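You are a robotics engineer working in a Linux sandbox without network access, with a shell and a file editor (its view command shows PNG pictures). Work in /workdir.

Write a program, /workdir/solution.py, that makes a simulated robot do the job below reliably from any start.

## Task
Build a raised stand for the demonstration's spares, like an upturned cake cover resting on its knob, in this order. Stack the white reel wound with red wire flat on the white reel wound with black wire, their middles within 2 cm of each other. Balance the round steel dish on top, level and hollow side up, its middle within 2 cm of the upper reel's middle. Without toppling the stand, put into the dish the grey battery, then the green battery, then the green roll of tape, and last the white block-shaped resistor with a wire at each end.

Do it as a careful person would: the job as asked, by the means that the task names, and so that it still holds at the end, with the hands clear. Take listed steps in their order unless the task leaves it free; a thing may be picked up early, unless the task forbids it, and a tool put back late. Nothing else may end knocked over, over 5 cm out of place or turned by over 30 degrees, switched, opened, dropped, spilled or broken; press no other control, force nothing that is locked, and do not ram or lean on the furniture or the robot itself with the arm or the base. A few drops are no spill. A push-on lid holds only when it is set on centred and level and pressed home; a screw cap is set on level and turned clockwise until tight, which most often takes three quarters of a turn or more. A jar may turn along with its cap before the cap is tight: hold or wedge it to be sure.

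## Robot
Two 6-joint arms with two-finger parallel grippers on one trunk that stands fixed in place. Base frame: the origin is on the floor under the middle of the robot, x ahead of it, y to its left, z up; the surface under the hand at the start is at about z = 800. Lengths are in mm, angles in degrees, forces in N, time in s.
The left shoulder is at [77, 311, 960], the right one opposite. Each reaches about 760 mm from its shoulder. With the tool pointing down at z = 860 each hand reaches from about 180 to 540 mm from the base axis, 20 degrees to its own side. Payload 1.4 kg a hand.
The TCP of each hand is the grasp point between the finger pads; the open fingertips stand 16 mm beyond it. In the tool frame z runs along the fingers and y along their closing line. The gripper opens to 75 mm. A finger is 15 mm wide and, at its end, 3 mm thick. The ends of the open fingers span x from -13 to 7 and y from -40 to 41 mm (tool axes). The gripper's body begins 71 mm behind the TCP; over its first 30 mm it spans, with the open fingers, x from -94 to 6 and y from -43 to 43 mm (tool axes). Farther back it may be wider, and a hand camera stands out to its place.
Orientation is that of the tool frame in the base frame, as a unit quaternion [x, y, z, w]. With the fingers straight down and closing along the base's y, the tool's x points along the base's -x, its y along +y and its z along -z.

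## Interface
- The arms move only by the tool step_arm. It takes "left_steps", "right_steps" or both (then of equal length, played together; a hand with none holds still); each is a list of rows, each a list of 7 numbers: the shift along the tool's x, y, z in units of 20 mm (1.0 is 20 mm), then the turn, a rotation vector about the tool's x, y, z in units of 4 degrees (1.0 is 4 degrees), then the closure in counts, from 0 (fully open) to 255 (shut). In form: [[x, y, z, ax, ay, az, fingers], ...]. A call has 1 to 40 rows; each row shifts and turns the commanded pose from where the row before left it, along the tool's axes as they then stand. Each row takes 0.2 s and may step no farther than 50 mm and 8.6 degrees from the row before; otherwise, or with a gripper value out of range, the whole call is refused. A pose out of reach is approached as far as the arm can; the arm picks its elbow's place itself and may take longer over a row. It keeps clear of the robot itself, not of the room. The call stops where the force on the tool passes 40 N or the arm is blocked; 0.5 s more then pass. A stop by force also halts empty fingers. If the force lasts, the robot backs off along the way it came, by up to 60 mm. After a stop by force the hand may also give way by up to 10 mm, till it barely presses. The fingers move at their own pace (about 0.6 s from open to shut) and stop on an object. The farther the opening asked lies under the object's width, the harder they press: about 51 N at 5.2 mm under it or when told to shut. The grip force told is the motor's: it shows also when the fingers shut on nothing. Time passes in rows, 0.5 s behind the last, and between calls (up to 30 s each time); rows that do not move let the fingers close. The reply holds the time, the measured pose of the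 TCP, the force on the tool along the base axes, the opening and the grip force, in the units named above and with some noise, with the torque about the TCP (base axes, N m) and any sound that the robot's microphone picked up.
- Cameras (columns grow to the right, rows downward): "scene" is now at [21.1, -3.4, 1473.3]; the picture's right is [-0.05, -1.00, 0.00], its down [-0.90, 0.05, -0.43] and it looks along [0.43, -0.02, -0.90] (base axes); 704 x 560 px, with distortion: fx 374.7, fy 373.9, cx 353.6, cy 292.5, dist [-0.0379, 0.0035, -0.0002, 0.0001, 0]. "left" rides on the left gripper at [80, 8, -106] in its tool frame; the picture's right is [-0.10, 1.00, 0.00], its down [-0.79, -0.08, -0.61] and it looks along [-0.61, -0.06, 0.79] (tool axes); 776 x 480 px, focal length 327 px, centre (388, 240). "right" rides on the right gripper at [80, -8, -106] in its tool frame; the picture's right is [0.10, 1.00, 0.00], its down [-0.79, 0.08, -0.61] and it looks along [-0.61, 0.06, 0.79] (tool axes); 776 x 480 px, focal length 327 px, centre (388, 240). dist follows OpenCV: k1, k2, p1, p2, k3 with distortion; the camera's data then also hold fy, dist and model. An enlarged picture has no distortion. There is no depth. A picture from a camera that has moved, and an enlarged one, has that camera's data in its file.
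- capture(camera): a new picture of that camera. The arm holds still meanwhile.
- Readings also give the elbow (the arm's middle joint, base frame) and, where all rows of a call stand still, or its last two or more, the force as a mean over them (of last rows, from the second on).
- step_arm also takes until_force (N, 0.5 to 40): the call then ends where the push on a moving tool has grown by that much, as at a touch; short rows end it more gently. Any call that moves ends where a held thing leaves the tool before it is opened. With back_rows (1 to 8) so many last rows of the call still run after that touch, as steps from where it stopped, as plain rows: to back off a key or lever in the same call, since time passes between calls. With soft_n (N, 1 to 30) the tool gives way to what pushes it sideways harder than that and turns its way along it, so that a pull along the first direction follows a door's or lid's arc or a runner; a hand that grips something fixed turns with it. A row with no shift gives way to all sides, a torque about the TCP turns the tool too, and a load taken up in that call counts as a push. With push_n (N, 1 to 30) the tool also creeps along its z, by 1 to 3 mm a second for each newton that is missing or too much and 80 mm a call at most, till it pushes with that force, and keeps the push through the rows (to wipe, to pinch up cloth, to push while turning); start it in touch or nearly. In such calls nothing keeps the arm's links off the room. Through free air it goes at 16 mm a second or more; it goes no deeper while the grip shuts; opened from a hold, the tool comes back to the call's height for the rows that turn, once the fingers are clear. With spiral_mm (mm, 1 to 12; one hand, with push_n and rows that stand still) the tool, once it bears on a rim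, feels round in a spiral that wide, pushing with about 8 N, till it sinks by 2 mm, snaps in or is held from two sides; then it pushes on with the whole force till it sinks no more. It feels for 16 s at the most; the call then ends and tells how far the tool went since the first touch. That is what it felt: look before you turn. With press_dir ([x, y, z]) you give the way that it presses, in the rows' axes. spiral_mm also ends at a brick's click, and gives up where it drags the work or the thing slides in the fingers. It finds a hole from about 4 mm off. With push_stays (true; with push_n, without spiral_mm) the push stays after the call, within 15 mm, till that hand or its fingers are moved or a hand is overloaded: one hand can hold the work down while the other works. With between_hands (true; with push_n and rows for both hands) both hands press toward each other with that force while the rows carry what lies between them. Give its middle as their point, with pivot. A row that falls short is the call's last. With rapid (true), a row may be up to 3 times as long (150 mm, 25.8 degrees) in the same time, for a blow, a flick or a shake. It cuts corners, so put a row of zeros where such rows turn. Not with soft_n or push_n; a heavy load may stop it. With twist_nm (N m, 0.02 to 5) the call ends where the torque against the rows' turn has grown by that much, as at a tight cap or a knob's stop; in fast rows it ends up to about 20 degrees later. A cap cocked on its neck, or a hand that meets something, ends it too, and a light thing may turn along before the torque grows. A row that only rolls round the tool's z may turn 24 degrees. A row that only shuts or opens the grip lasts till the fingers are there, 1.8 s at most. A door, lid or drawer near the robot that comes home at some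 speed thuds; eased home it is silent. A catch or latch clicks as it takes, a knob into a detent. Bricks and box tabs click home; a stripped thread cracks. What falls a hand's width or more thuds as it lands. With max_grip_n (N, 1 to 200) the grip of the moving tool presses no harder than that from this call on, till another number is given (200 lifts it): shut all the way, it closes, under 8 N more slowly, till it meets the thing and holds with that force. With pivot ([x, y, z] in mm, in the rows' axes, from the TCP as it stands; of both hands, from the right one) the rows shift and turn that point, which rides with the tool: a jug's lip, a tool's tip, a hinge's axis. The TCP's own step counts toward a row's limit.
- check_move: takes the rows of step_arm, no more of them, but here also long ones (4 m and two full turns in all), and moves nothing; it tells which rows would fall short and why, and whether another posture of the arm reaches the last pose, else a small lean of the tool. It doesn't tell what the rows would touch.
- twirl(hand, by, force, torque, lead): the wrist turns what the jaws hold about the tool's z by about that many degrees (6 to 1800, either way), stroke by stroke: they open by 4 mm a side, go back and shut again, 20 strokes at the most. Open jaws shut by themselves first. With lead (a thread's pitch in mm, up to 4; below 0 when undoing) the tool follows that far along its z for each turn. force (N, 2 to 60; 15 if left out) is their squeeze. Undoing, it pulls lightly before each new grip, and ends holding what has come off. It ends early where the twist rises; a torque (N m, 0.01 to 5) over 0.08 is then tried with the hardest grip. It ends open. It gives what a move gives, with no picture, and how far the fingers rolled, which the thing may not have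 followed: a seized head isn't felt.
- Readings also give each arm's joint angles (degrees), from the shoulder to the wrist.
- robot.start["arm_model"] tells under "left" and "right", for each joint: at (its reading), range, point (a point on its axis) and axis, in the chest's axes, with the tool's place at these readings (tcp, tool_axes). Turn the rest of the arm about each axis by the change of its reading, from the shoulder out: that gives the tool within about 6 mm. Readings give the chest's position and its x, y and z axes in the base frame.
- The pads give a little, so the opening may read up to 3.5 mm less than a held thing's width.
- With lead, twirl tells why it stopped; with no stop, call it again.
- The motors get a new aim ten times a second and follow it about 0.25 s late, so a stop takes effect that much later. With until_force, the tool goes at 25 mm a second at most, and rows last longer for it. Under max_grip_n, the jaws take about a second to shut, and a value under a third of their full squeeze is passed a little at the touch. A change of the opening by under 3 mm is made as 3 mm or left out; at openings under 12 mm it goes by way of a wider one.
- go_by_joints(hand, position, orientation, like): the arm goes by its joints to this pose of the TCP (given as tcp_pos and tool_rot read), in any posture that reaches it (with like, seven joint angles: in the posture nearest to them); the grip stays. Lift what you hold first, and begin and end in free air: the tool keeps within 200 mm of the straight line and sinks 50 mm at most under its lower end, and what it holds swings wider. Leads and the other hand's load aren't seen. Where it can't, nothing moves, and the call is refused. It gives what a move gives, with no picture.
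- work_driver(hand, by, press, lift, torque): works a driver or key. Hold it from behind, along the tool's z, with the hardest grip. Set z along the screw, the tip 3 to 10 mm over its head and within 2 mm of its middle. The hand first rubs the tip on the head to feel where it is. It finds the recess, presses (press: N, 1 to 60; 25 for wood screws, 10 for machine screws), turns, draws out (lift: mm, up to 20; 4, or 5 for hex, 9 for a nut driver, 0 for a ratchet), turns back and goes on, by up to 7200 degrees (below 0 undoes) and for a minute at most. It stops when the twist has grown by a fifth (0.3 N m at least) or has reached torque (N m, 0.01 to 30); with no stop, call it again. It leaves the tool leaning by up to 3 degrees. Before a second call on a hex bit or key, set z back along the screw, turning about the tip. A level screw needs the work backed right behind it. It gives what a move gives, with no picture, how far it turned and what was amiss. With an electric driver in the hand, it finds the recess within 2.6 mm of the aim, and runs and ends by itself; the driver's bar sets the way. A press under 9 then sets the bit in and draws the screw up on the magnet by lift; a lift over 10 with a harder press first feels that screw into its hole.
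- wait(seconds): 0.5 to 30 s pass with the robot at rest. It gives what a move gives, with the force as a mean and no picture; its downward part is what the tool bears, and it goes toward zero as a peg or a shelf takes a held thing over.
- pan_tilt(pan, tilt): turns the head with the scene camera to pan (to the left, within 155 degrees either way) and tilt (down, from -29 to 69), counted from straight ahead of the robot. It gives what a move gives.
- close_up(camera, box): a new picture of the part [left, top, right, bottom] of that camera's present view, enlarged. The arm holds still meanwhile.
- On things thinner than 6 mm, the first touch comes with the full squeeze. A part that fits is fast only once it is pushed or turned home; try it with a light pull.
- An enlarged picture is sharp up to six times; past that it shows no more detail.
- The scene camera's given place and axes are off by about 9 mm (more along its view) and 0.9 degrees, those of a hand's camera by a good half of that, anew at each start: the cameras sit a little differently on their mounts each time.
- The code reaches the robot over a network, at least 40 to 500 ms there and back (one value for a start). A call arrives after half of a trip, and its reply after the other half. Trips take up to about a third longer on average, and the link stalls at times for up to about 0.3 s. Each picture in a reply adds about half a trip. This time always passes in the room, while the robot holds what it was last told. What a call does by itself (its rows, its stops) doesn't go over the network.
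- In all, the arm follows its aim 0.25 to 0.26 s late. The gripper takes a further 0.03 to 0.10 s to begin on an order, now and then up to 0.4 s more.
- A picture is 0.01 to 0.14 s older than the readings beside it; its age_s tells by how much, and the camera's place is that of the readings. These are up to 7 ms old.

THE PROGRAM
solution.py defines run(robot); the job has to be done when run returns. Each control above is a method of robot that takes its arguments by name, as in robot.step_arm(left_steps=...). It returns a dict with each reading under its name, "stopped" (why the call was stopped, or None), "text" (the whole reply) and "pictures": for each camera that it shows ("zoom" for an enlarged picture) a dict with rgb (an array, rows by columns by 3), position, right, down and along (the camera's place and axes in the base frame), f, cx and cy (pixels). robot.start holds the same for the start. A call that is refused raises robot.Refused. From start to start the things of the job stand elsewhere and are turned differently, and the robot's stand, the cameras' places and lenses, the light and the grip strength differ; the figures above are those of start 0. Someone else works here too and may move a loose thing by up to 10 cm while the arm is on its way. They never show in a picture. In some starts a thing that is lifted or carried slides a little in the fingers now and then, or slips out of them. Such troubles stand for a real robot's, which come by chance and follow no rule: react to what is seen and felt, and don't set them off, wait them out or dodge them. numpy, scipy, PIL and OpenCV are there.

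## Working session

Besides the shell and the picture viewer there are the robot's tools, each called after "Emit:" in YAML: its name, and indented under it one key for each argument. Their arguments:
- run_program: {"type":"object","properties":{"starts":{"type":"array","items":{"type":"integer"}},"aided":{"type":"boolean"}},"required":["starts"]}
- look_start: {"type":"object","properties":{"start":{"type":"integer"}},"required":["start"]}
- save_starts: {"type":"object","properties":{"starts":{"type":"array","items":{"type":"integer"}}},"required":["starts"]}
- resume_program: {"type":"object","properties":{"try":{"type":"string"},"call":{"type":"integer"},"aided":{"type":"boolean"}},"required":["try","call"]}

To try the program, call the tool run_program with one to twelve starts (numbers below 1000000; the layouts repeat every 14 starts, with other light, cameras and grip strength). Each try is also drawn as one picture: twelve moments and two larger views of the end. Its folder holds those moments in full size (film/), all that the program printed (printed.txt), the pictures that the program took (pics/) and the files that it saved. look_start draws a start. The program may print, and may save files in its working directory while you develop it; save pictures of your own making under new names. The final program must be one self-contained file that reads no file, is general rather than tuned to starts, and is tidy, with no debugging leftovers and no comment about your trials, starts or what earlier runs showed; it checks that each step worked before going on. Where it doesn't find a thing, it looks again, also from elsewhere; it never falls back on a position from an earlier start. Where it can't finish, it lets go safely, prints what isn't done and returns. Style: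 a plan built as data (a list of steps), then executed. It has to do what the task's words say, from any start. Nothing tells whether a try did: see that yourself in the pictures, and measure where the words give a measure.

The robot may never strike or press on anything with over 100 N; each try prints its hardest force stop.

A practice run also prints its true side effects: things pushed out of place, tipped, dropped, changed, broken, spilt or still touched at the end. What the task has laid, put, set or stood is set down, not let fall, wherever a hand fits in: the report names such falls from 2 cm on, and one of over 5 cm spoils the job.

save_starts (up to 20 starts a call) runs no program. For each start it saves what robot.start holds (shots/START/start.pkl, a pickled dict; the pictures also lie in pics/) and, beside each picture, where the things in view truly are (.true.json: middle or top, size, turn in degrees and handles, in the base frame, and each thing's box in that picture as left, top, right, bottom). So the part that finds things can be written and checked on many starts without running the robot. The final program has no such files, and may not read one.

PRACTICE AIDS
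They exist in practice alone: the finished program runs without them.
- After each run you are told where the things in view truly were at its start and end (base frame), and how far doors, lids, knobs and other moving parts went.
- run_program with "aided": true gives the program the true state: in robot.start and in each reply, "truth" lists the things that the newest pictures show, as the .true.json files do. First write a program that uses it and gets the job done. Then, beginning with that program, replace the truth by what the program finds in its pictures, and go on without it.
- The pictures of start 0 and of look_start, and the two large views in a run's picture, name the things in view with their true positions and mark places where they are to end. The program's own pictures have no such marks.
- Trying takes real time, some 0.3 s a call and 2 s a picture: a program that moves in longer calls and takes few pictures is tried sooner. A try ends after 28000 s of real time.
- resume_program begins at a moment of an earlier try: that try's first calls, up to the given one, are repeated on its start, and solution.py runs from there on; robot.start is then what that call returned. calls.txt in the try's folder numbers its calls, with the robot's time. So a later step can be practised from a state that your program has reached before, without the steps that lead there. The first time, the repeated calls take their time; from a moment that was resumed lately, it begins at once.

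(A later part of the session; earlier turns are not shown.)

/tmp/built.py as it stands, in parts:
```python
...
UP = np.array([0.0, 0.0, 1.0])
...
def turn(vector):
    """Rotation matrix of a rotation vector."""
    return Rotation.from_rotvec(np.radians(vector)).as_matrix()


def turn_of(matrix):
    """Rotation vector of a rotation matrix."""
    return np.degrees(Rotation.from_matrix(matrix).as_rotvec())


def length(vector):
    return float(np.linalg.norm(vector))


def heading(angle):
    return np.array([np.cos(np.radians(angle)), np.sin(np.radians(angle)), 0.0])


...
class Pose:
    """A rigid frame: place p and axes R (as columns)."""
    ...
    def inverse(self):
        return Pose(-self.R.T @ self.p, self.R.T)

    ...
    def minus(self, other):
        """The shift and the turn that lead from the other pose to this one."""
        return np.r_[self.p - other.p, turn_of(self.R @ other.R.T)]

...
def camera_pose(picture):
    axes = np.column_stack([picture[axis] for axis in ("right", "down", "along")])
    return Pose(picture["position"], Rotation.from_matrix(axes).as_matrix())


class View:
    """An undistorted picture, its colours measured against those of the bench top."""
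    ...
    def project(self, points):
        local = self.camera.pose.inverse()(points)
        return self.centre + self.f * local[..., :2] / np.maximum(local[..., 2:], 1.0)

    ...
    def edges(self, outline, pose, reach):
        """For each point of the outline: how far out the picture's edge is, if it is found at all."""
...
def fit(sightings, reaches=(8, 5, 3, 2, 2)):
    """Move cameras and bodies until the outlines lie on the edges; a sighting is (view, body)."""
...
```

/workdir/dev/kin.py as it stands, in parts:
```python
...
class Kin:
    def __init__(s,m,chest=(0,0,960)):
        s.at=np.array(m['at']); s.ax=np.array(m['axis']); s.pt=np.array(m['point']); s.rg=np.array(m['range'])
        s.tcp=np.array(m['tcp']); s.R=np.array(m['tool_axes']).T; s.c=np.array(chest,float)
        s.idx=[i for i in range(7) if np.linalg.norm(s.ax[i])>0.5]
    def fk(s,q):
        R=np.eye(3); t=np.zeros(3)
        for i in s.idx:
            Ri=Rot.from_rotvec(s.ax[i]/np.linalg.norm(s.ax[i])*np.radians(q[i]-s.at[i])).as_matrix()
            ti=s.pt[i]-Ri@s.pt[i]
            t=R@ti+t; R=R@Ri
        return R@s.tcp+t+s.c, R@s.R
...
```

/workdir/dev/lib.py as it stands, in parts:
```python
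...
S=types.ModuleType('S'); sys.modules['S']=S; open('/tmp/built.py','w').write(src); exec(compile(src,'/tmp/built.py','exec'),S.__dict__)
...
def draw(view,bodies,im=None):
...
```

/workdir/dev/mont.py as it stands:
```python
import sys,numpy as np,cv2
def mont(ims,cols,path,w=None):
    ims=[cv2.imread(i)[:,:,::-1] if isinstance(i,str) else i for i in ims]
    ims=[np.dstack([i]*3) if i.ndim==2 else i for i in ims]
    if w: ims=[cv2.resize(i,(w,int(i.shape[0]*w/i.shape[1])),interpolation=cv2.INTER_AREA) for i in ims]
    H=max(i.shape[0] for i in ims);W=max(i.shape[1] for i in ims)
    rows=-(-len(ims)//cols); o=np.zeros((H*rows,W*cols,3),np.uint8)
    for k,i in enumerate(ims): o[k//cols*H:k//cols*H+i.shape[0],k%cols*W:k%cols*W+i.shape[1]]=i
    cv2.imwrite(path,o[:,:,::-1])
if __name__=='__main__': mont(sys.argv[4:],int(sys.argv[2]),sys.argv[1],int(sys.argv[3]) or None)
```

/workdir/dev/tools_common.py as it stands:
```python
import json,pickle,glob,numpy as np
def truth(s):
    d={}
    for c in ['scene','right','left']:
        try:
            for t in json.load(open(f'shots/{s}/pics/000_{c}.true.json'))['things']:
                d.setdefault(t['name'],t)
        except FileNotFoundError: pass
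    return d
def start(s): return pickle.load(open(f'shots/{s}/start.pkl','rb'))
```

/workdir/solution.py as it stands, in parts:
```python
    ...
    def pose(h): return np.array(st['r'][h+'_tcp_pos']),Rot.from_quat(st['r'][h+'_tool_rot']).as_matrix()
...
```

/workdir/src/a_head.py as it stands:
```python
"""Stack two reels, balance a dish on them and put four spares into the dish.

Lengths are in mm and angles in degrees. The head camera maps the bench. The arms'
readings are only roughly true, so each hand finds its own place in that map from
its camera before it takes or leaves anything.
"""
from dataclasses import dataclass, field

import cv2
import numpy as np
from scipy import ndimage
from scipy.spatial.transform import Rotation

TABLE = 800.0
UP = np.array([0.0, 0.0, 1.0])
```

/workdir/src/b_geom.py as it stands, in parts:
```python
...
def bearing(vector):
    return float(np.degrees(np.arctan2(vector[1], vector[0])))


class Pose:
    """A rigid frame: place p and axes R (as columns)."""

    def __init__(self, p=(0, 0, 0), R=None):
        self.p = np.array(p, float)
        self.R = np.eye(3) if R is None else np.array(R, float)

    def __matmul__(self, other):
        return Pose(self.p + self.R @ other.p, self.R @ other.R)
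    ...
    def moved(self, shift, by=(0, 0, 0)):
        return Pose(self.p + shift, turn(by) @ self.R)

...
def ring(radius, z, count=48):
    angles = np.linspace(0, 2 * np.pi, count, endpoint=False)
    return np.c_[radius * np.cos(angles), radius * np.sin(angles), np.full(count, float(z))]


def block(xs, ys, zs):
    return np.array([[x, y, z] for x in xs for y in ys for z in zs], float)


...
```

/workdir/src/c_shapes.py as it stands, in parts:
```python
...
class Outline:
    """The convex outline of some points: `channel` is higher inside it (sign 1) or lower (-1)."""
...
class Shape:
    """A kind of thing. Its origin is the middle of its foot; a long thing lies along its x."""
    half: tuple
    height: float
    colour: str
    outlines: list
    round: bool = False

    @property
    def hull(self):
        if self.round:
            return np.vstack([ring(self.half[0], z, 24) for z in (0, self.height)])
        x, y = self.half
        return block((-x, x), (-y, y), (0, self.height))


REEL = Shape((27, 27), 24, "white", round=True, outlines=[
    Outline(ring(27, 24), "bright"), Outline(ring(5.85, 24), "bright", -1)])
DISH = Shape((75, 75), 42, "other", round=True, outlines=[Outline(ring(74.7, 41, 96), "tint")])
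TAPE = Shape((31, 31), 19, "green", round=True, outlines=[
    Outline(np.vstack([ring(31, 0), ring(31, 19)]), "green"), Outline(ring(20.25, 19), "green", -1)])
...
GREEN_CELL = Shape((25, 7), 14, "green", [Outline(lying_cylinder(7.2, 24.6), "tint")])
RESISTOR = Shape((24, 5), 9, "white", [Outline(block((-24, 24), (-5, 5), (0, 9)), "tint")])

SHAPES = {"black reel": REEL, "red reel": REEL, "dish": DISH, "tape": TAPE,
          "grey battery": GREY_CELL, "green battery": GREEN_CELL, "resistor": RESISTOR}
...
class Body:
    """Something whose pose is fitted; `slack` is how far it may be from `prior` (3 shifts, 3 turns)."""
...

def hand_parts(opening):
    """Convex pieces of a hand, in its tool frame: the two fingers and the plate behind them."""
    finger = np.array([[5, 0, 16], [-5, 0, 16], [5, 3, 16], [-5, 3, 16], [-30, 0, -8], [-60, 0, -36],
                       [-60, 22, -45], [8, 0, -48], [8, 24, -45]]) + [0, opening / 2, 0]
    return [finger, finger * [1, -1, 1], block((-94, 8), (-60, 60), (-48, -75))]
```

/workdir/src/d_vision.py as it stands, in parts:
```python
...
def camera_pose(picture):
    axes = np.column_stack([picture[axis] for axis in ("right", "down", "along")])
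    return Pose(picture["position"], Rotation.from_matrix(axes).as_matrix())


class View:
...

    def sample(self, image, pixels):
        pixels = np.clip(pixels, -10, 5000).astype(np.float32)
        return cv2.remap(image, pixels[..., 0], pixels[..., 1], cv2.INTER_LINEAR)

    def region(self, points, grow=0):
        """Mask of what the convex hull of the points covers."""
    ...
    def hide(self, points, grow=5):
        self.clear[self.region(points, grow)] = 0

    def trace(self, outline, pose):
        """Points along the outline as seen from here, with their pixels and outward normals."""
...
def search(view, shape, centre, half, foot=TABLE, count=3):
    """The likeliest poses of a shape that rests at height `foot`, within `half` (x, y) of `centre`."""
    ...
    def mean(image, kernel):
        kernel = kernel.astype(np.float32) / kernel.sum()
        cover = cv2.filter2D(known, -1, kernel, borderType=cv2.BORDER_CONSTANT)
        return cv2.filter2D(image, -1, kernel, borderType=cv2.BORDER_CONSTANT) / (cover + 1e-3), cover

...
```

View /tmp/006_start10.png

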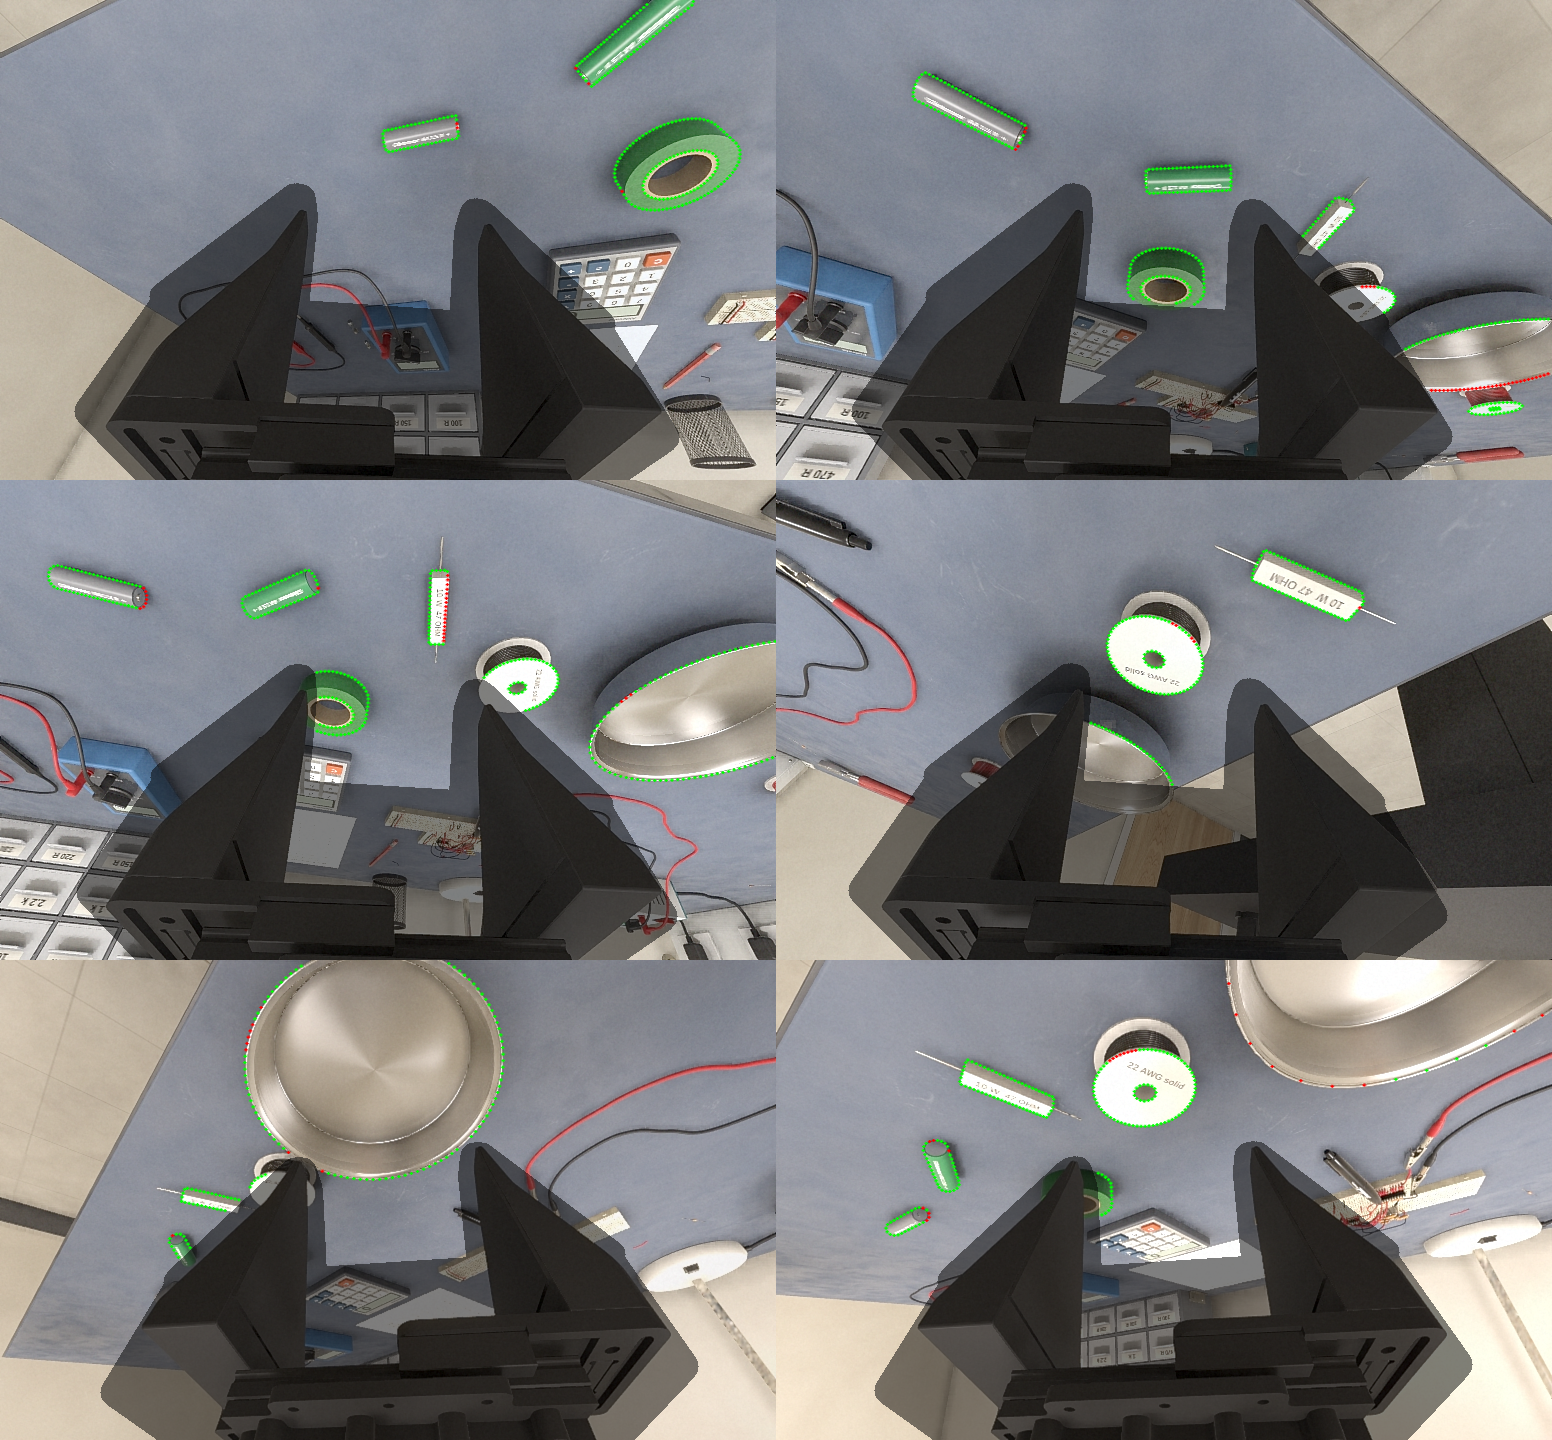

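```bash
cd /workdir; cat > /tmp/b.py <<'E'
from lib import *
from kin import Kin
from scipy.optimize import least_squares
out=pickle.load(open('/tmp/pnp.pkl','rb'))
for run,(model,data) in out.items():
  for h in ('right','left'):
    K=Kin(model[h]); D=[d for d in data if d[0]==h and d[5]>1.5]
    def res(x,mode):
        o=[]
        for _,q,tool,true,cmd,_ in D:
            q=np.array(q); tool=S.Pose(*tool); dq=np.zeros(7); dq[K.idx]=x[:6]
            nom=S.Pose(*K.fk(q))
            if mode>0:
                dq[1]+=x[12]*(np.hypot(nom.p[0]-60,abs(nom.p[1])-300)-400)/100
            a=S.Pose(*K.fk(q+dq))@nom.inverse()@tool@S.Pose(x[6:9],S.turn(x[9:12]))
            if mode>1: a=S.Pose(x[13:16],S.turn(x[16:19]))@a
            o.append(S.Pose(*true).minus(a)*[1,1,1,4,4,4])
        return np.r_[np.ravel(o),x[:6]/4,x[6:9]/4,x[9:12]/.5,x[12:]/2]
    for mode in (0,):
        r=least_squares(res,np.zeros(19),args=(mode,),loss='soft_l1')
        print(run,h,mode,r.x[:6],r.x[6:12]); print(res(r.x,mode)[:6*len(D)].reshape(-1,6)/[1,1,1,4,4,4])
E
./py /tmp/b.py
```

```text
005_start1 right 0 [ 0.52  0.21 -0.39  0.65  1.57 -1.58] [ 0.47  0.94 -6.08 -0.2   0.5  -0.03]
[[-0.44  1.24  0.45  0.46 -0.11 -0.01]
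 [-0.79  0.9   2.06  0.3   0.06 -0.14]
 [ 0.03  3.26  0.8   0.72 -0.31 -0.03]
 [-0.3   0.16  0.02 -0.26 -0.02 -0.03]
 [-0.31 -0.18  0.49  0.24 -0.17  0.04]
 [ 0.96 -0.53 -1.13 -0.2  -0.08 -0.17]
 [ 1.22  0.28 -0.37 -0.16  0.03  0.18]
 [ 1.41 -1.38 -1.68 -0.29  0.09  0.03]
 [ 0.68 -0.03 -0.42 -0.63 -0.11  0.11]]
005_start1 left 0 [ 0.5  -0.42  0.08 -0.56 -0.04 -1.16] [ 2.08 -0.98 -5.39 -0.13 -0.42  0.03]
[[-0.02  0.87  0.34 -0.44 -0.31  0.06]
 [ 0.1   1.03  1.93 -0.16  0.05  0.07]
 [ 0.28  0.03 -0.39 -0.06  0.23  0.12]
 [-0.29 -0.19  0.49 -0.12 -0.09 -0.15]
 [-1.41 -1.5  -1.59  0.74 -0.49  0.17]
 [-0.17 -0.04 -0.42  0.43 -0.14 -0.1 ]]
006_start10 right 0 [-0.59  3.27 -3.15  3.82  1.84 -0.45] [ 1.06 -2.65  3.16 -0.23  0.75  0.01]
[[-0.33  7.13 -1.51  0.   -0.24 -0.12]
 [ 0.57  6.07 -1.24  0.14 -0.03 -0.06]
 [ 0.02  0.67 -0.68 -0.03 -0.23 -0.03]
 [ 0.04 -0.14 -0.76 -0.05 -0.04 -0.04]
 [ 0.17  3.34  0.44  0.01  0.27  0.08]
 [ 0.34  3.52  1.61  0.32  0.2   0.13]
 [ 0.51 -2.18 -0.38 -0.44  0.05 -0.15]
 [ 0.78 -2.82  0.97 -0.22 -0.06  0.14]
 [ 0.3  -2.51  0.25 -0.18  0.28  0.1 ]
 [ 0.07 -1.84  1.51 -0.07 -0.04  0.03]]
006_start10 left 0 [ 1.14  0.02 -0.33 -0.45  2.65 -5.53] [-3.93 -2.28  0.43 -0.33  0.16  0.07]
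[[-0.4  -0.52 -0.6  -0.31 -0.01  0.03]
 [-0.97 -0.77  0.53 -0.2   0.12 -0.09]
 [ 1.71 -0.24  0.17  0.32 -0.1   0.15]
 [ 0.26  0.73 -0.01  0.31 -0.13  0.  ]]
```

```bash
cd /workdir; cat > /tmp/c.py <<'E'
from lib import *
from scipy.spatial.transform import Rotation as Rot
from scipy.optimize import least_squares
V=np.array([[5,0,16],[5,2.5,16],[-5,0,16],[7,7,-4],[7,0,-4],[-13,0,8],[-30,0,-8.]])
def outl(V,w): 
    f=V+[0,w/2,0]; return [S.Outline(f,'bright',-1),S.Outline(f*[1,-1,1],'bright',-1)]
G={}
for run in ('005_start1','006_start10'):
    L=pickle.load(open(f'runs/{run}/log.pkl','rb'))
    for k,r in L:
        if k.startswith('fing'):
            h=k.split()[1]; m=L[0][1]['arm_model'][h]
            tool=S.Pose(np.array(m['tcp'])+L[0][1]['chest position'],Rot.from_matrix(np.array(m['tool_axes']).T).as_matrix())
            mount=tool.inverse()@S.camera_pose(L[0][1]['pictures'][h])
            if (run,h) not in G: print(h,mount.p,mount.R.T.ravel())
            g=G.setdefault((run,h),dict(cam=S.Body(mount,(6,6,6,.4,.4,.4)),v=[]))
            g['v'].append((S.View(r['pictures']['zoom'],g['cam']),r[h+'_gripper_width']))
for key,g in G.items():
    v,w=g['v'][0]
    S.fit([(v,S.Body(S.Pose(),outlines=outl(V,w)))],(60,60,40,30,20,10,6))
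free=[(1,1),(2,0),(3,0),(3,1),(5,0),(5,2),(6,0),(1,2),(0,2)][:-1]
for it in range(8):
    for key,g in G.items():
        S.fit([(v,S.Body(S.Pose(),outlines=outl(V,w))) for v,w in g['v']],(8,5,3))
    E=[]
    for key,g in G.items():
        for v,w in g['v']:
            for k,o in enumerate(outl(V,w)):
                if w<5: continue
                pts,e,n,vis,hit=v.edges(o,S.Pose(),8); ok=vis&hit&(pts[:,2]>-3.5); E.append((v,w,k,e[ok]))
    def res(x):
        U=V.copy()
        for (i,j),d in zip(free,x): U[i,j]+=d
        o=[]
        for v,w,k,e in E:
            px=v.project(outl(U,w)[k].points); hull=px[cv2.convexHull(px.astype('f4'),returnPoints=False)[:,0]]
            s=np.roll(hull,-1,0)-hull; n=s[:,::-1]*[1,-1]/np.linalg.norm(s,axis=1)[:,None]
            o.append(((e[:,None]-hull)*n).sum(2).max(1))
        return np.r_[np.concatenate(o),x*2]
    r=least_squares(res,np.zeros(len(free)),loss='soft_l1',diff_step=None)
    for (i,j),d in zip(free,r.x): V[i,j]+=d
print(V,np.percentile(abs(res(0*r.x)),[50,90]))
ims=[]
for key,g in G.items():
    print(key,g['cam'].pose.minus(g['cam'].prior))
    for v,w in g['v'][:2]: ims.append(draw(v,[S.Body(S.Pose(),outlines=outl(V,w))])[80:400])
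mont(ims[:4],2,'/tmp/a.png')
E
./py /tmp/c.py
```

```text
right [  79.24   -7.48 -104.78] [ 0.1   1.    0.   -0.79  0.08 -0.61 -0.61  0.06  0.79]
left [  79.5     7.82 -106.22] [-0.1   1.    0.   -0.79 -0.08 -0.61 -0.61 -0.06  0.79]
right [  79.46   -8.   -105.07] [ 0.1   1.   -0.   -0.79  0.08 -0.61 -0.61  0.06  0.79]
left [  79.51    7.96 -106.06] [-0.1   1.   -0.   -0.79 -0.08 -0.61 -0.61 -0.06  0.79]
[[  5.     0.    16.  ]
 [  5.     2.8   16.18]
 [ -5.87   0.    16.  ]
 [  5.46   6.12  -4.  ]
 [  7.     0.    -4.  ]
 [-18.04   0.     2.38]
 [-24.59   0.    -8.  ]] [0.15 0.46]
('005_start1', 'right') [ 0.17 -0.17 -6.61 -0.11 -0.08 -0.11]
('005_start1', 'left') [-0.72 -3.11 -5.08 -0.08 -0.27 -0.31]
('006_start10', 'right') [ 0.78 -2.38  6.3   0.14  0.22  0.56]
('006_start10', 'left') [-3.21 -1.53 -0.33 -0.09 -0.64 -0.35]
```

View /tmp/a.png

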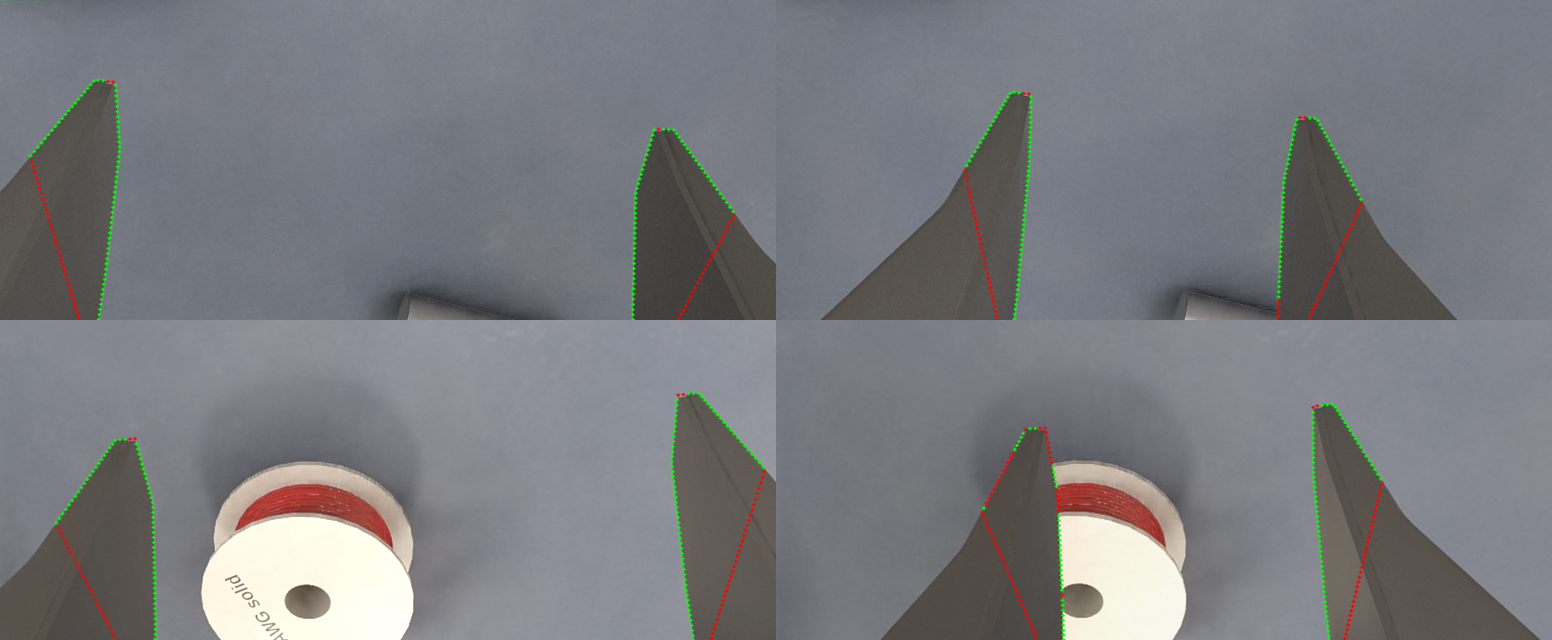

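```bash
cd /workdir; python3 - <<'E'
s=open('src/c_shapes.py').read()
s=s[:s.index('\n\ndef hand_parts')]
s+='''

# ---------------------------------------------------------------- a hand, in its tool frame

FULL_OPENING = 75.0
TIP = np.array([-0.5, 0.0, 16.0])
FINGER_SLANT = 21.0
# Cuts through a finger: z, far x, near x, thickness.
FINGER_CUTS = [(16, -6, 5, 3), (10, -11, 5, 4), (4, -17, 6, 5), (-2, -22, 6, 6), (-8, -28, 6, 7),
               (-14, -35, 7, 9.5), (-20, -42, 7, 12), (-26, -49, 7, 14.5), (-32, -57, 8, 17),
               (-38, -68, 8, 19.5), (-44, -92, 8, 22), (-54, -92, 8, 22)]
FINGER_END = np.array([[5, 0, 16], [5, 2.8, 16.2], [-5.9, 0, 16], [5.5, 6.1, -4], [7, 0, -4],
                       [-18, 0, 2.4], [-24.6, 0, -8]])
PALM = block(np.linspace(-94, 8, 6), np.linspace(-45, 45, 5), (-56, -80))
WRIST = np.vstack([ring(36, z, 12) for z in (-90, -130, -170, -210)]) + [-44, 0, 0]
CAMERA = np.vstack([block((62, 80, 100), (-26, 0, 26), (-90, -108, -126)), block((20, 40), (-8, 8), (-112,))])


def both_fingers(points, opening):
    finger = points + [0, opening / 2, 0]
    return [finger, finger * [1, -1, 1]]


def finger_points(cuts):
    return np.vstack([block(np.linspace(far, near, 4), (0, thick), (z,)) for z, far, near, thick in cuts])


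FINGER = finger_points(FINGER_CUTS)


def hand_parts(opening):
    """Nearly convex pieces that make up a hand; its camera comes last."""
    pieces = [finger_points(FINGER_CUTS[:5]), finger_points(FINGER_CUTS[4:10]), finger_points(FINGER_CUTS[9:])]
    return [part for piece in pieces for part in both_fingers(piece, opening)] + [PALM, WRIST, CAMERA]


def hand_points(opening):
    return np.vstack([*both_fingers(FINGER, opening), PALM, WRIST, CAMERA])


DOWN = np.diag([-1.0, 1.0, -1.0])


def tool_axes(yaw, lean=0.0, side=0.0):
    """Fingers down and the camera behind; `lean` swings the tips ahead and `side` to the left."""
    return turn(UP * yaw) @ turn((0, -lean, 0)) @ turn((side, 0, 0)) @ DOWN


def tool_yaw(axes):
    return bearing(axes[:, 1]) - 90
'''
open('src/c_shapes.py','w').write(s)
s=open('src/b_geom.py').read()
s=s.replace('''class Pose:''','''def wrapped(angle):
    return (angle + 180) % 360 - 180


def squared_up(matrix):
    """The rotation nearest to a matrix of rounded axes."""
    return Rotation.from_matrix(matrix).as_matrix()


class Pose:''')
open('src/b_geom.py','w').write(s)
s=open('src/d_vision.py').read()
s=s.replace('Rotation.from_matrix(axes).as_matrix())','squared_up(axes))')
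s+='''

def fit_mount(picture, nominal, opening):
    """Where a hand's camera really sits on the tool, from the fingertips in its picture; or None."""
    camera = Body(nominal, (6, 6, 6, 0.4, 0.4, 0.4))
    view = View(picture, camera)
    fingers = Body(Pose(), outlines=[Outline(end, "bright", -1) for end in both_fingers(FINGER_END, opening)])
    traces = [view.trace(outline, fingers.pose) for outline in fingers.outlines]
    points, normals = (np.vstack([trace[k] for trace in traces]) for k in (0, 2))
    shifts = block(*[np.arange(-15, 15.1, 1.25)] * 3)
    pixels = view.project(points - shifts[:, None])
    light = np.log(view.channels["bright"] + 0.03)
    contrast = view.sample(light, pixels + 2.5 * normals) - view.sample(light, pixels - 2.5 * normals)
    camera.pose = nominal.moved(shifts[np.clip(contrast, -0.3, 0.3).sum(1).argmax()])
    fit([(view, fingers)], (4, 3, 2, 2))
    return camera.pose if fingers.match > 0.5 else None
'''
open('src/d_vision.py','w').write(s)
E
cat > /tmp/c.py <<'E'
from lib import *
from tools_common import *
from scipy.spatial.transform import Rotation as Rot
for h in ('left','right'):
    E=[];N=[]
    for s in range(20):
        st=start(s); tool=S.Pose(st[h+'_tcp_pos'],Rot.from_quat(st[h+'_tool_rot']).as_matrix())
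        nom=tool.inverse()@S.camera_pose(st['pictures'][h]); N.append(nom.p)
        m=S.fit_mount(st['pictures'][h],nom,75.1)
        if m is None: print(s,h,None)
        else: E.append(m.minus(nom))
    print(h,np.mean(E,0),np.std(E,0),np.abs(E).max(0),np.mean(N,0),np.std(N,0))
for run in ('005_start1','006_start10'):
  L=pickle.load(open(f'runs/{run}/log.pkl','rb'))
  for h in ('left','right'):
    E=[];N=[]
    for k,r in L:
        if k=='hand '+h:
            tool=S.Pose(r[h+'_tcp_pos'],Rot.from_quat(r[h+'_tool_rot']).as_matrix())
            nom=tool.inverse()@S.camera_pose(r['pictures'][h]); N.append(nom.p)
            m=S.fit_mount(r['pictures'][h],nom,75.1)
            if m is None: print(h,None)
            else: E.append(m.inverse()(S.TIP))
    print(run,h,np.mean(E,0),np.std(E,0),np.mean(N,0),np.std(N,0))
E
./py /tmp/c.py
```

```text
1 left None
left [-1.15 -1.72 -1.12  0.02 -0.04 -0.02] [5.29 2.27 4.83 0.14 0.06 0.16] [10.37  5.01 11.86  0.34  0.13  0.34] [  79.61    7.77 -106.05] [0.3  0.25 0.2 ]
right [-2.09  0.03  0.46 -0.01 -0.05  0.04] [4.69 2.71 4.38 0.16 0.06 0.18] [11.27  5.9   7.2   0.32  0.13  0.38] [  79.61   -7.69 -105.06] [0.31 0.31 0.34]
005_start1 left [  2.44 -15.66 149.12] [0.01 0.02 0.02] [  79.62    7.73 -106.2 ] [0.1  0.22 0.09]
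right None
005_start1 right [ -0.42 -14.51 149.71] [0.01 0.06 0.09] [  79.75   -7.58 -104.86] [0.31 0.24 0.17]
006_start10 left [  0.05 -15.23 143.81] [0.03 0.1  0.11] [  79.61    7.76 -106.21] [0.17 0.12 0.24]
right None
right None
006_start10 right [  3.42  -5.14 140.5 ] [0.02 0.04 0.06] [  79.94   -7.85 -105.38] [0.33 0.52 0.21]
```

```bash
cd /workdir; sed -i 's/fingers.match > 0.5/fingers.match > 0.45/' src/d_vision.py
cat > src/e_arm.py <<'E'


# ---------------------------------------------------------------- the arms

class Trouble(Exception):
    """A step went wrong in a way that another try may mend."""


class Chain:
    """An arm's joints, from the robot's own model of it."""
    WEIGHTS = np.array([1, 1, 1, 3, 3, 3.0])

    def __init__(self, model, chest):
        self.used = [k for k, axis in enumerate(model["axis"]) if length(axis) > 0.5]
        self.at, axes, points, limits = (np.array(model[key])[self.used] for key in ("at", "axis", "point", "range"))
        self.axes = axes @ chest.R.T / np.linalg.norm(axes, axis=1)[:, None]
        self.points = chest(points)
        self.low, self.high = limits.T
        self.tool = chest @ Pose(model["tcp"], squared_up(np.transpose(model["tool_axes"])))
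        self.base = self.points[0]

    def forward(self, joints):
        """The tool's pose, and how it changes with each joint."""
        frame, axes, points = Pose(), [], []
        for R, axis, point in zip(turn(self.axes * (joints - self.at)[:, None]), self.axes, self.points):
            axes.append(frame.R @ axis)
            points.append(frame(point))
            frame = frame @ Pose(point - R @ point, R)
        tool = frame @ self.tool
        return tool, np.c_[np.radians(np.cross(axes, tool.p - np.array(points))), axes].T

    def solve(self, target):
        """Joint angles for a pose, whatever the joints' limits; None if the arm is too short."""
        swing = wrapped(bearing(target.p - self.base) - bearing(self.tool.p - self.base))
        joints = self.at.copy()
        joints[0] += swing * np.sign(self.axes[0, 2])
        joints[-1] += wrapped(tool_yaw(target.R) - tool_yaw(self.tool.R) - swing) * np.sign(self.axes[-1, 2])
        joints[-1] = wrapped(joints[-1])
        for _ in range(14):
            tool, slope = self.forward(joints)
            miss, slope = target.minus(tool) * self.WEIGHTS, slope * self.WEIGHTS[:, None]
            if length(miss) < 0.05:
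                return joints
            step = np.linalg.solve(slope.T @ slope + 0.01 * np.eye(6), slope.T @ miss)
            joints = joints + step * min(1, 25 / abs(step).max())
        return None


def between(start, end, share, base):
    """A pose on the way from one to the other; the tool turns the way that the wrist allows."""
    yaws, tilts = [], []
    for pose in (start, end):
        outward = bearing(pose.p - base)
        yaws.append(outward + wrapped(tool_yaw(pose.R) - outward))
        tilts.append(turn_of(turn(-UP * yaws[-1]) @ pose.R @ DOWN))
    yaw, tilt, place = (a + (b - a) * share for a, b in (yaws, tilts, (start.p, end.p)))
    return Pose(place, turn(UP * yaw) @ turn(tilt) @ DOWN)


class Arm:
    """One arm. `pose` is the tool's true pose: the reading, put right by the joints' known errors."""

    def __init__(self, robot, side):
        start = robot.start
        self.robot, self.side = robot, side
        chest = Pose(start["chest position"], squared_up(np.transpose(start["chest axes"])))
        self.chain = Chain(start["arm_model"][side], chest)
        self.errors = np.zeros(6)
        self.read(start)
        self.command = self.reading
        self.mount = self.reading.inverse() @ camera_pose(start["pictures"][side])
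        self.mount_known = False
        self.sighted = None
        self.aperture = FULL_OPENING
        self.load = None
        self.in_hand = None

    def read(self, reply):
        side = self.side
        self.reading = Pose(reply[f"{side}_tcp_pos"], Rotation.from_quat(reply[f"{side}_tool_rot"]).as_matrix())
        self.joints = np.array(reply[f"{side}_joint angles"])[self.chain.used]
        self.opening = reply[f"{side}_gripper_width"]

    @property
    def pose(self):
        true, told = (self.chain.forward(q)[0] for q in (self.joints + self.errors, self.joints))
        return true @ told.inverse() @ self.reading

    def learn(self, seen):
        """Adopt the joint errors that put the tool where it was seen to be."""
        weights = np.array([3, 3, 3, 10, 10, 10.0])
        for _ in range(4):
            slope = self.chain.forward(self.joints + self.errors)[1] * weights[:, None]
            miss = seen.minus(self.pose) * weights
            self.errors += np.linalg.solve(slope.T @ slope + 0.5 * np.eye(6), slope.T @ miss)
        self.sighted = seen

    def strain(self, target):
        """How awkward a pose is for this arm; infinite if it is out of reach."""
        joints = self.chain.solve(target)
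        if joints is None:
            return np.inf
        joints = joints - self.errors
        spare = np.minimum(joints - self.chain.low, self.chain.high - joints)
        elbow = joints[2] - self.chain.low[2] - 30
        if spare.min() < 3 or elbow < 0:
            return np.inf
        return (np.maximum(0, 15 - spare) / 8).sum() + max(0, 30 - elbow) / 12 + (joints[-1] / 70) ** 2

    def within_reach(self, target):
        """The pose, with the fingers tipped outward as far as it takes to reach it."""
        hinge = np.cross(heading(bearing(target.p - self.chain.base)), UP)
        for extra in range(0, 40, 3):
            tipped = target.moved(np.zeros(3), hinge * extra)
            if self.strain(tipped) < np.inf:
                return tipped
        return target

    def as_told(self, target):
        """What the readings say when the tool truly is at this pose."""
        joints = self.chain.solve(target)
        if joints is None:
            joints = self.joints + self.errors
        return self.chain.forward(joints - self.errors)[0] @ self.chain.forward(joints)[0].inverse() @ target

    def play(self, poses, rest=1, **options):
        """Command these poses, one a row, then stand still; returns why it stopped early, if it did."""
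        closure = int(round(255 * (1 - np.clip(self.aperture / FULL_OPENING, 0, 1))))
        rows = []
        for pose in [*poses, *[None] * rest]:
            step = Pose() if pose is None else self.command.inverse() @ pose
            rows.append([*map(float, np.r_[step.p / 20, turn_of(step.R) / 4]), closure])
            self.command = pose or self.command
        for first in range(0, len(rows), 40):
            reply = self.robot.step_arm(**{f"{self.side}_steps": rows[first:first + 40]}, **options)
            self.read(reply)
            if reply["stopped"]:
                self.command = self.reading
                return reply["stopped"]
        return None

    def go(self, *targets, speed=130.0):
        """Move through true poses in straight lines, easing in and out of each."""
        poses, start = [], self.command
        for end in map(self.as_told, targets):
            middle = between(start, end, 0.5, self.chain.base)
            far = max(length(end.p - start.p) / speed, 2 * length(middle.minus(start)[3:]) / 26)
            count = int(np.ceil(far / 0.2)) + 1
            pace = np.minimum(1.0, np.minimum(np.arange(count), np.arange(count)[::-1]) + 0.5)
            poses += [between(start, end, share, self.chain.base) for share in np.cumsum(pace) / pace.sum()]
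            start = end
        stopped = self.play(poses)
        if stopped:
            raise Trouble(f"the {self.side} arm stopped: {stopped}")

    def settle(self, target, within=1.0, tries=5):
        """Work the command against the joints' friction until the tool is at the pose."""
        aim = self.as_told(target)
        for _ in range(tries):
            miss = aim.minus(self.reading)
            if length(miss[:3]) < within and length(miss[3:]) < 0.8 * within:
                break
            lead = self.command.moved(0.9 * miss[:3], 0.6 * miss[3:]).minus(aim)
            end = aim.moved(np.clip(lead[:3], -14, 14), np.clip(lead[3:], -3, 3))
            step = end.minus(self.command)
            count = int(max(length(step[:3]) / 8, length(step[3:]) / 3)) + 1
            stopped = self.play([self.command.moved(*np.split(step * (k + 1) / count, 2)) for k in range(count)])
            if stopped:
                raise Trouble(f"the {self.side} arm stopped: {stopped}")

    def grip(self, aperture, force=None):
        self.aperture = aperture
        self.play([], rest=3, **({"max_grip_n": force} if force else {}))

    def park(self):
        """Stand aside, high above the bench and out of the head camera's way."""
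        outward = np.sign(self.chain.base[1])
        target = Pose(np.r_[self.chain.base[:2] + (160, 250 * outward), TABLE + 200], tool_axes(50 * outward, 10))
        if length(target.p - self.pose.p) > 30:
            self.go(target, speed=200)
E
cat > src/f_bench.py <<'E'


# ---------------------------------------------------------------- the map of the bench

WORK_CENTRE, WORK_HALF = (450.0, 0.0), (230.0, 570.0)
HEAD_TILT = 58
DISH_FLOOR, DISH_INNER, DISH_WALL = 2.0, 63.0, 69.0


def distance_to(shape, pose, points):
    """Distance of points from a thing; below zero inside it."""
    x, y, z = pose.inverse()(points).T
    if shape is DISH:
        radius = np.hypot(x, y)
        profile = [(0, 1), (DISH_INNER, 1), (DISH_WALL + 1, 39), (74, 41)]
        gaps = []
        for (r0, z0), (r1, z1) in zip(profile, profile[1:]):
            share = np.clip(((radius - r0) * (r1 - r0) + (z - z0) * (z1 - z0)) / ((r1 - r0) ** 2 + (z1 - z0) ** 2), 0, 1)
            gaps.append(np.hypot(radius - r0 - share * (r1 - r0), z - z0 - share * (z1 - z0)) - 1)
        return np.min(gaps, 0)
    sides = [np.hypot(x, y) - shape.half[0]] if shape.round else [abs(x) - shape.reach, abs(y) - shape.half[1]]
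    out = np.array([*sides, abs(z - shape.height / 2) - shape.height / 2])
    return np.linalg.norm(np.maximum(out, 0), axis=0) + np.minimum(out.max(0), 0)


def upright(pose, shape):
    """A body for a thing that stands or lies on a level top."""
    return Body(pose, (10, 10, 0, 0, 0, 0 if shape.round else 10), shape.outlines)


def wire_is_red(view, pose):
    winding = view.region(pose(np.vstack([ring(22, 2), ring(22, 22)]))) & ~view.region(pose(ring(27, 24)), 1)
    winding &= view.clear > 0
    return winding.sum() > 10 and view.colours["red"][winding].mean() > 0.25


class Bench:
    """Where the things are, as the cameras show them."""

    def __init__(self, robot, arms):
        self.robot, self.arms = robot, arms
        self.things = {}
        self.clutter = np.zeros((0, 2))
        self.bare = np.zeros((0, 2))
        self.head_error = Pose()
        self.turn_head(0)

    def turn_head(self, pan):
        self.robot.pan_tilt(pan=pan, tilt=HEAD_TILT)
        picture = self.robot.capture(camera="scene")["pictures"]["scene"]
        self.head = View(picture, Body(camera_pose(picture)))

    def close_up(self, points):
        """An enlarged head camera picture that takes in the points, with the hands masked."""
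        pixels, size = self.head.project(points), self.head.size
        low, high = pixels.min(0) - 6, pixels.max(0) + 6
        half = size * np.clip(((high - low) / size).max(), 1 / 6, 1) / 2
        middle = np.clip((low + high) / 2, half, size - half)
        box = [int(value) for value in (*(middle - half), *(middle + half))]
        picture = self.robot.close_up(camera="scene", box=box)["pictures"]["zoom"]
        view = View(picture, Body(camera_pose(picture) @ self.head_error))
        for arm in self.arms:
            for part in hand_parts(arm.opening):
                view.hide(arm.pose(part), int(view.f / 150))
        return view

    def close_up_of(self, shape, pose):
        return self.close_up(pose(shape.hull * (1.25, 1.25, 1)))

    def identify(self, name, view, guess):
        """The fitted body if the named thing is at about this pose in the view, else None."""
        shape = SHAPES[name]
        body = upright(guess, shape)
        fit([(view, body)], (12, 8, 5, 3, 2))
        if body.match < 0.55 or body.seen < 0.4:
            return None
        if shape is REEL and wire_is_red(view, body.pose) != (name == "red reel"):
            return None
        return body

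    def overview(self):
        """Three enlarged pictures that cover the bench in front of the robot."""
        (x, y), (deep, wide) = WORK_CENTRE, WORK_HALF
        for middle in (y + wide / 1.5, y, y - wide / 1.5):
            patch = block((x - deep, x + deep), (middle - wide / 3 - 50, middle + wide / 3 + 50), (TABLE,))
            yield self.close_up(patch), (x, middle), (deep, wide / 3)

    def find(self, names):
        """Search the bench for things; returns the sightings of those that are found."""
        tiles, sightings = list(self.overview()), []
        for name in names:
            self.things.pop(name, None)
        for name in sorted(names, key=lambda name: -SHAPES[name].half[1]):
            shape = SHAPES[name]
            guesses = [guess for view, centre, half in tiles for guess in search(view, shape, centre, half)]
            for _, guess in sorted(guesses, key=lambda guess: -guess[0])[:5]:
                if self.room(guess(shape.height / 2 * UP)[None]) < 2:
                    continue
                seen = [self.identify(name, view, guess) for view, _, _ in tiles if view.shows(guess.p)]
                if not any(seen):
                    continue
                view = self.close_up_of(shape, guess)
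                body = self.identify(name, view, next(filter(None, seen)).pose)
                if body:
                    self.things[name] = body.pose
                    sightings.append((name, view, body))
                    break
        self.chart(tiles)
        return sightings

    def chart(self, tiles):
        """Note which spots of the bench top are bare, and which bear things that aren't the job's."""
        (x, y), (deep, wide), cell = WORK_CENTRE, WORK_HALF, 5
        spots = np.stack(np.meshgrid(np.arange(x - deep, x + deep, cell), np.arange(y - wide, y + wide, cell),
                                     TABLE, indexing="ij"), -1)[:, :, 0]
        known, taken = np.zeros((2, *spots.shape[:2]), bool)
        for view, _, _ in tiles:
            other = view.colours["other"].copy()
            for name, pose in self.things.items():
                other[view.region(pose(SHAPES[name].hull), 6)] = 0
            pixels = view.project(spots)
            clear = view.sample(view.clear, pixels) > 0
            known |= clear
            taken |= clear & (view.sample(cv2.blur(other, (5, 5)), pixels) > 0.5)
        patches = ndimage.label(taken | ~known)[0]
        off_bench = np.isin(patches, patches[0]) & (patches > 0)
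        self.clutter = spots[taken & ~off_bench][:, :2]
        self.bare = spots[ndimage.distance_transform_edt(np.pad(known & ~taken, 1))[1:-1, 1:-1] * cell > 55][:, :2]

    def calibrate_head(self, sightings):
        """The things' known sizes give the head camera's height and tilt over the bench."""
        camera = Body(sightings[0][1].camera.pose, (6, 6, 10, 1, 1, 0.01))
        told = camera.pose @ self.head_error.inverse()
        for _, view, body in sightings:
            view.camera = camera
            body.slack = np.array(body.slack) * 5
        fit([(view, body) for _, view, body in sightings], (5, 3, 2, 2))
        self.head_error = told.inverse() @ camera.pose
        self.things.update({name: body.pose for name, _, body in sightings})

    def room(self, points, but=()):
        """The least distance of the points from the job's things."""
        gaps = [distance_to(SHAPES[name], pose, points).min() for name, pose in self.things.items() if name not in but]
        return min(gaps, default=np.inf)

    def room_over_clutter(self, points, height=30):
        low = points[points[:, 2] < TABLE + height, :2]
        if not len(low) or not len(self.clutter):
            return np.inf
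        return cKDTree(self.clutter).query(low)[0].min()

    # The hands' cameras

    def hand_view(self, arm):
        picture = self.robot.capture(camera=arm.side)["pictures"][arm.side]
        if not arm.mount_known and arm.opening > 25 and not arm.load:
            mount = fit_mount(picture, arm.mount, arm.opening)
            arm.mount, arm.mount_known = mount or arm.mount, mount is not None
        tool = arm.pose
        view = View(picture, Body(tool @ arm.mount))
        for part in hand_parts(arm.opening)[:6]:
            view.hide(tool(part), 4 if arm.mount_known else 20)
        return view

    def measure_load(self, arm, view):
        """Fit the held thing's pose in the hand; it can slide along the pads and swing between them."""
        shape = SHAPES[arm.load]
        middle = Pose(arm.in_hand.inverse().p)
        outlines = [Outline(middle.inverse()(o.points), o.channel, o.sign) for o in shape.outlines]
        slack = (5, 4, 5, 8, 8, 8) if shape is DISH else (4, 0.5, 3, 1.5, 6, 1.5)
        body = Body(arm.in_hand @ middle, slack, outlines)
        camera, view.camera = view.camera, Body(arm.mount)
        fit([(view, body)], (24, 16, 10, 6, 4, 3, 2))
        view.camera = camera
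        if body.match > 0.45:
            arm.in_hand = body.pose @ middle.inverse()
        return body.match > 0.45

    def sight(self, arm, wanted=None):
        """Look through a hand's camera: fix the hand's place in the map, and that of the wanted thing.

        Returns whether the wanted thing, or with none wanted any thing, was seen.
        """
        view = self.hand_view(arm)
        tool, camera = arm.pose, view.camera
        if arm.load:
            self.measure_load(arm, view)
            view.hide((tool @ arm.in_hand)(SHAPES[arm.load].hull), 4)
        if arm.sighted is None:
            shift, twist = 10, 4
        else:
            change = tool.minus(arm.sighted)
            travel = length(change[:3]) + 2 * length(change[3:])
            shift, twist = 1 + travel / 70, 0.25 + travel / 400
        camera.slack = (shift,) * 3 + (twist,) * 3
        marks = {}
        for name, pose in self.things.items():
            if view.shows(pose.p, 60) and length(pose.p - camera.pose.p) < 450 and not self.covered(name):
                window = 12 + 12 * twist
                guesses = search(view, SHAPES[name], pose.p[:2], (window, window), pose.p[2])
                guesses = [guess for score, guess in guesses if score > 0.45 and length(guess.p - pose.p) < 1.5 * window]
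                if guesses:
                    marks[name] = min(guesses, key=lambda guess: length(guess.p - pose.p))
        bodies = self.align(view, marks)
        if wanted and wanted not in bodies:
            pose = self.things[wanted]
            for _, guess in search(view, SHAPES[wanted], pose.p[:2], (130, 130), pose.p[2]):
                if self.room(guess(SHAPES[wanted].height / 2 * UP)[None], but=[wanted]) > 2:
                    body = self.identify(wanted, view, guess)
                    if body:
                        bodies[wanted] = body
                        break
        if bodies:
            arm.learn(camera.pose @ arm.mount.inverse())
        self.things.update({name: body.pose for name, body in bodies.items()
                            if name == wanted or body.slack[0] > 2})
        return wanted in bodies if wanted else bool(bodies)

    def align(self, view, marks):
        """Fit the camera to the things that it shows; returns the bodies of those that fit."""
        if not marks:
            return {}
        camera = view.camera
        tops = {name: SHAPES[name].height * 0.8 * UP for name in marks}
        mapped = np.array([self.things[name].p + tops[name] for name in marks])
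        pixels = view.project(np.array([marks[name].p + tops[name] for name in marks]))

        def misses(change):
            camera.pose = camera.prior.moved(change[:3], change[3:])
            return np.r_[(view.project(mapped) - pixels).ravel() / 2.5, change / camera.slack]

        off = misses(least_squares(misses, np.zeros(6), loss="soft_l1").x)[:-6].reshape(-1, 2)
        bodies = {}
        for name, miss, pixel in zip(marks, off, pixels):
            shape, pose = SHAPES[name], self.things[name]
            turned = not shape.round and abs(wrapped(2 * (marks[name].yaw - pose.yaw))) > 30
            if length(miss) > 3.5 or turned:
                place = view.on_level(pixel, pose.p[2] + tops[name][2]) - tops[name]
                bodies[name] = upright(Pose(place, marks[name].R), shape)
            else:
                bodies[name] = Body(pose, (0.8, 0.8, 0, 0, 0, 0 if shape.round else 3), shape.outlines)
        for reaches in ((10, 7, 5, 3), (3, 2, 2)):
            if bodies:
                fit([(view, body) for body in bodies.values()], reaches)
            bodies = {name: body for name, body in bodies.items() if body.match > 0.45 and body.seen > 0.15}
        if not bodies:
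            camera.pose = camera.prior
        return bodies

    def covered(self, name):
        """Whether a thing lies under or in another, so that it is no good as a landmark."""
        pose = self.things[name]
        others = {other: at for other, at in self.things.items() if other != name}
        under = any(at.p[2] > pose.p[2] + 10 and length((at.p - pose.p)[:2]) < 25 and SHAPES[other].round
                    for other, at in others.items() if SHAPES[other] is not TAPE)
        return under or self.in_dish(name)

    def in_dish(self, name):
        if name == "dish" or not {name, "dish"} <= self.things.keys():
            return False
        local = self.things["dish"].inverse()(self.things[name].p)
        return np.hypot(*local[:2]) < DISH_WALL and 0 < local[2] < DISH.height
E
python3 - <<'E'
s=open('/workdir/src/d_vision.py').read()
s=s.replace('''    def sample(self''','''    def shows(self, point, margin=0):
        pixel = self.project(point)
        return bool((pixel > -margin).all() and (pixel < self.size + margin).all())

    def on_level(self, pixel, level):
        """Where a pixel's ray meets a level plane."""
        eye = self.camera.pose
        ray = eye.R @ np.r_[(pixel - self.centre) / self.f, 1]
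        return eye.p + ray * (level - eye.p[2]) / ray[2]

    def sample(self''')
open('/workdir/src/d_vision.py','w').write(s)
s=open('/workdir/src/a_head.py').read()
s=s.replace("from scipy.spatial.transform","from scipy.optimize import least_squares\nfrom scipy.spatial import cKDTree\nfrom scipy.spatial.transform")
open('/workdir/src/a_head.py','w').write(s)
s=open('/workdir/src/c_shapes.py').read()
s=s.replace('''    round: bool = False

''','''    round: bool = False
    wires: float = 0.0

    @property
    def reach(self):
        return self.half[0] + self.wires

''').replace('''(0, 9)), "tint")])''','''(0, 9)), "tint")], wires=21)''').replace("x, y = self.half\n","x, y = self.reach, self.half[1]\n")
open('/workdir/src/c_shapes.py','w').write(s)
E
```

```text
(no output)
```

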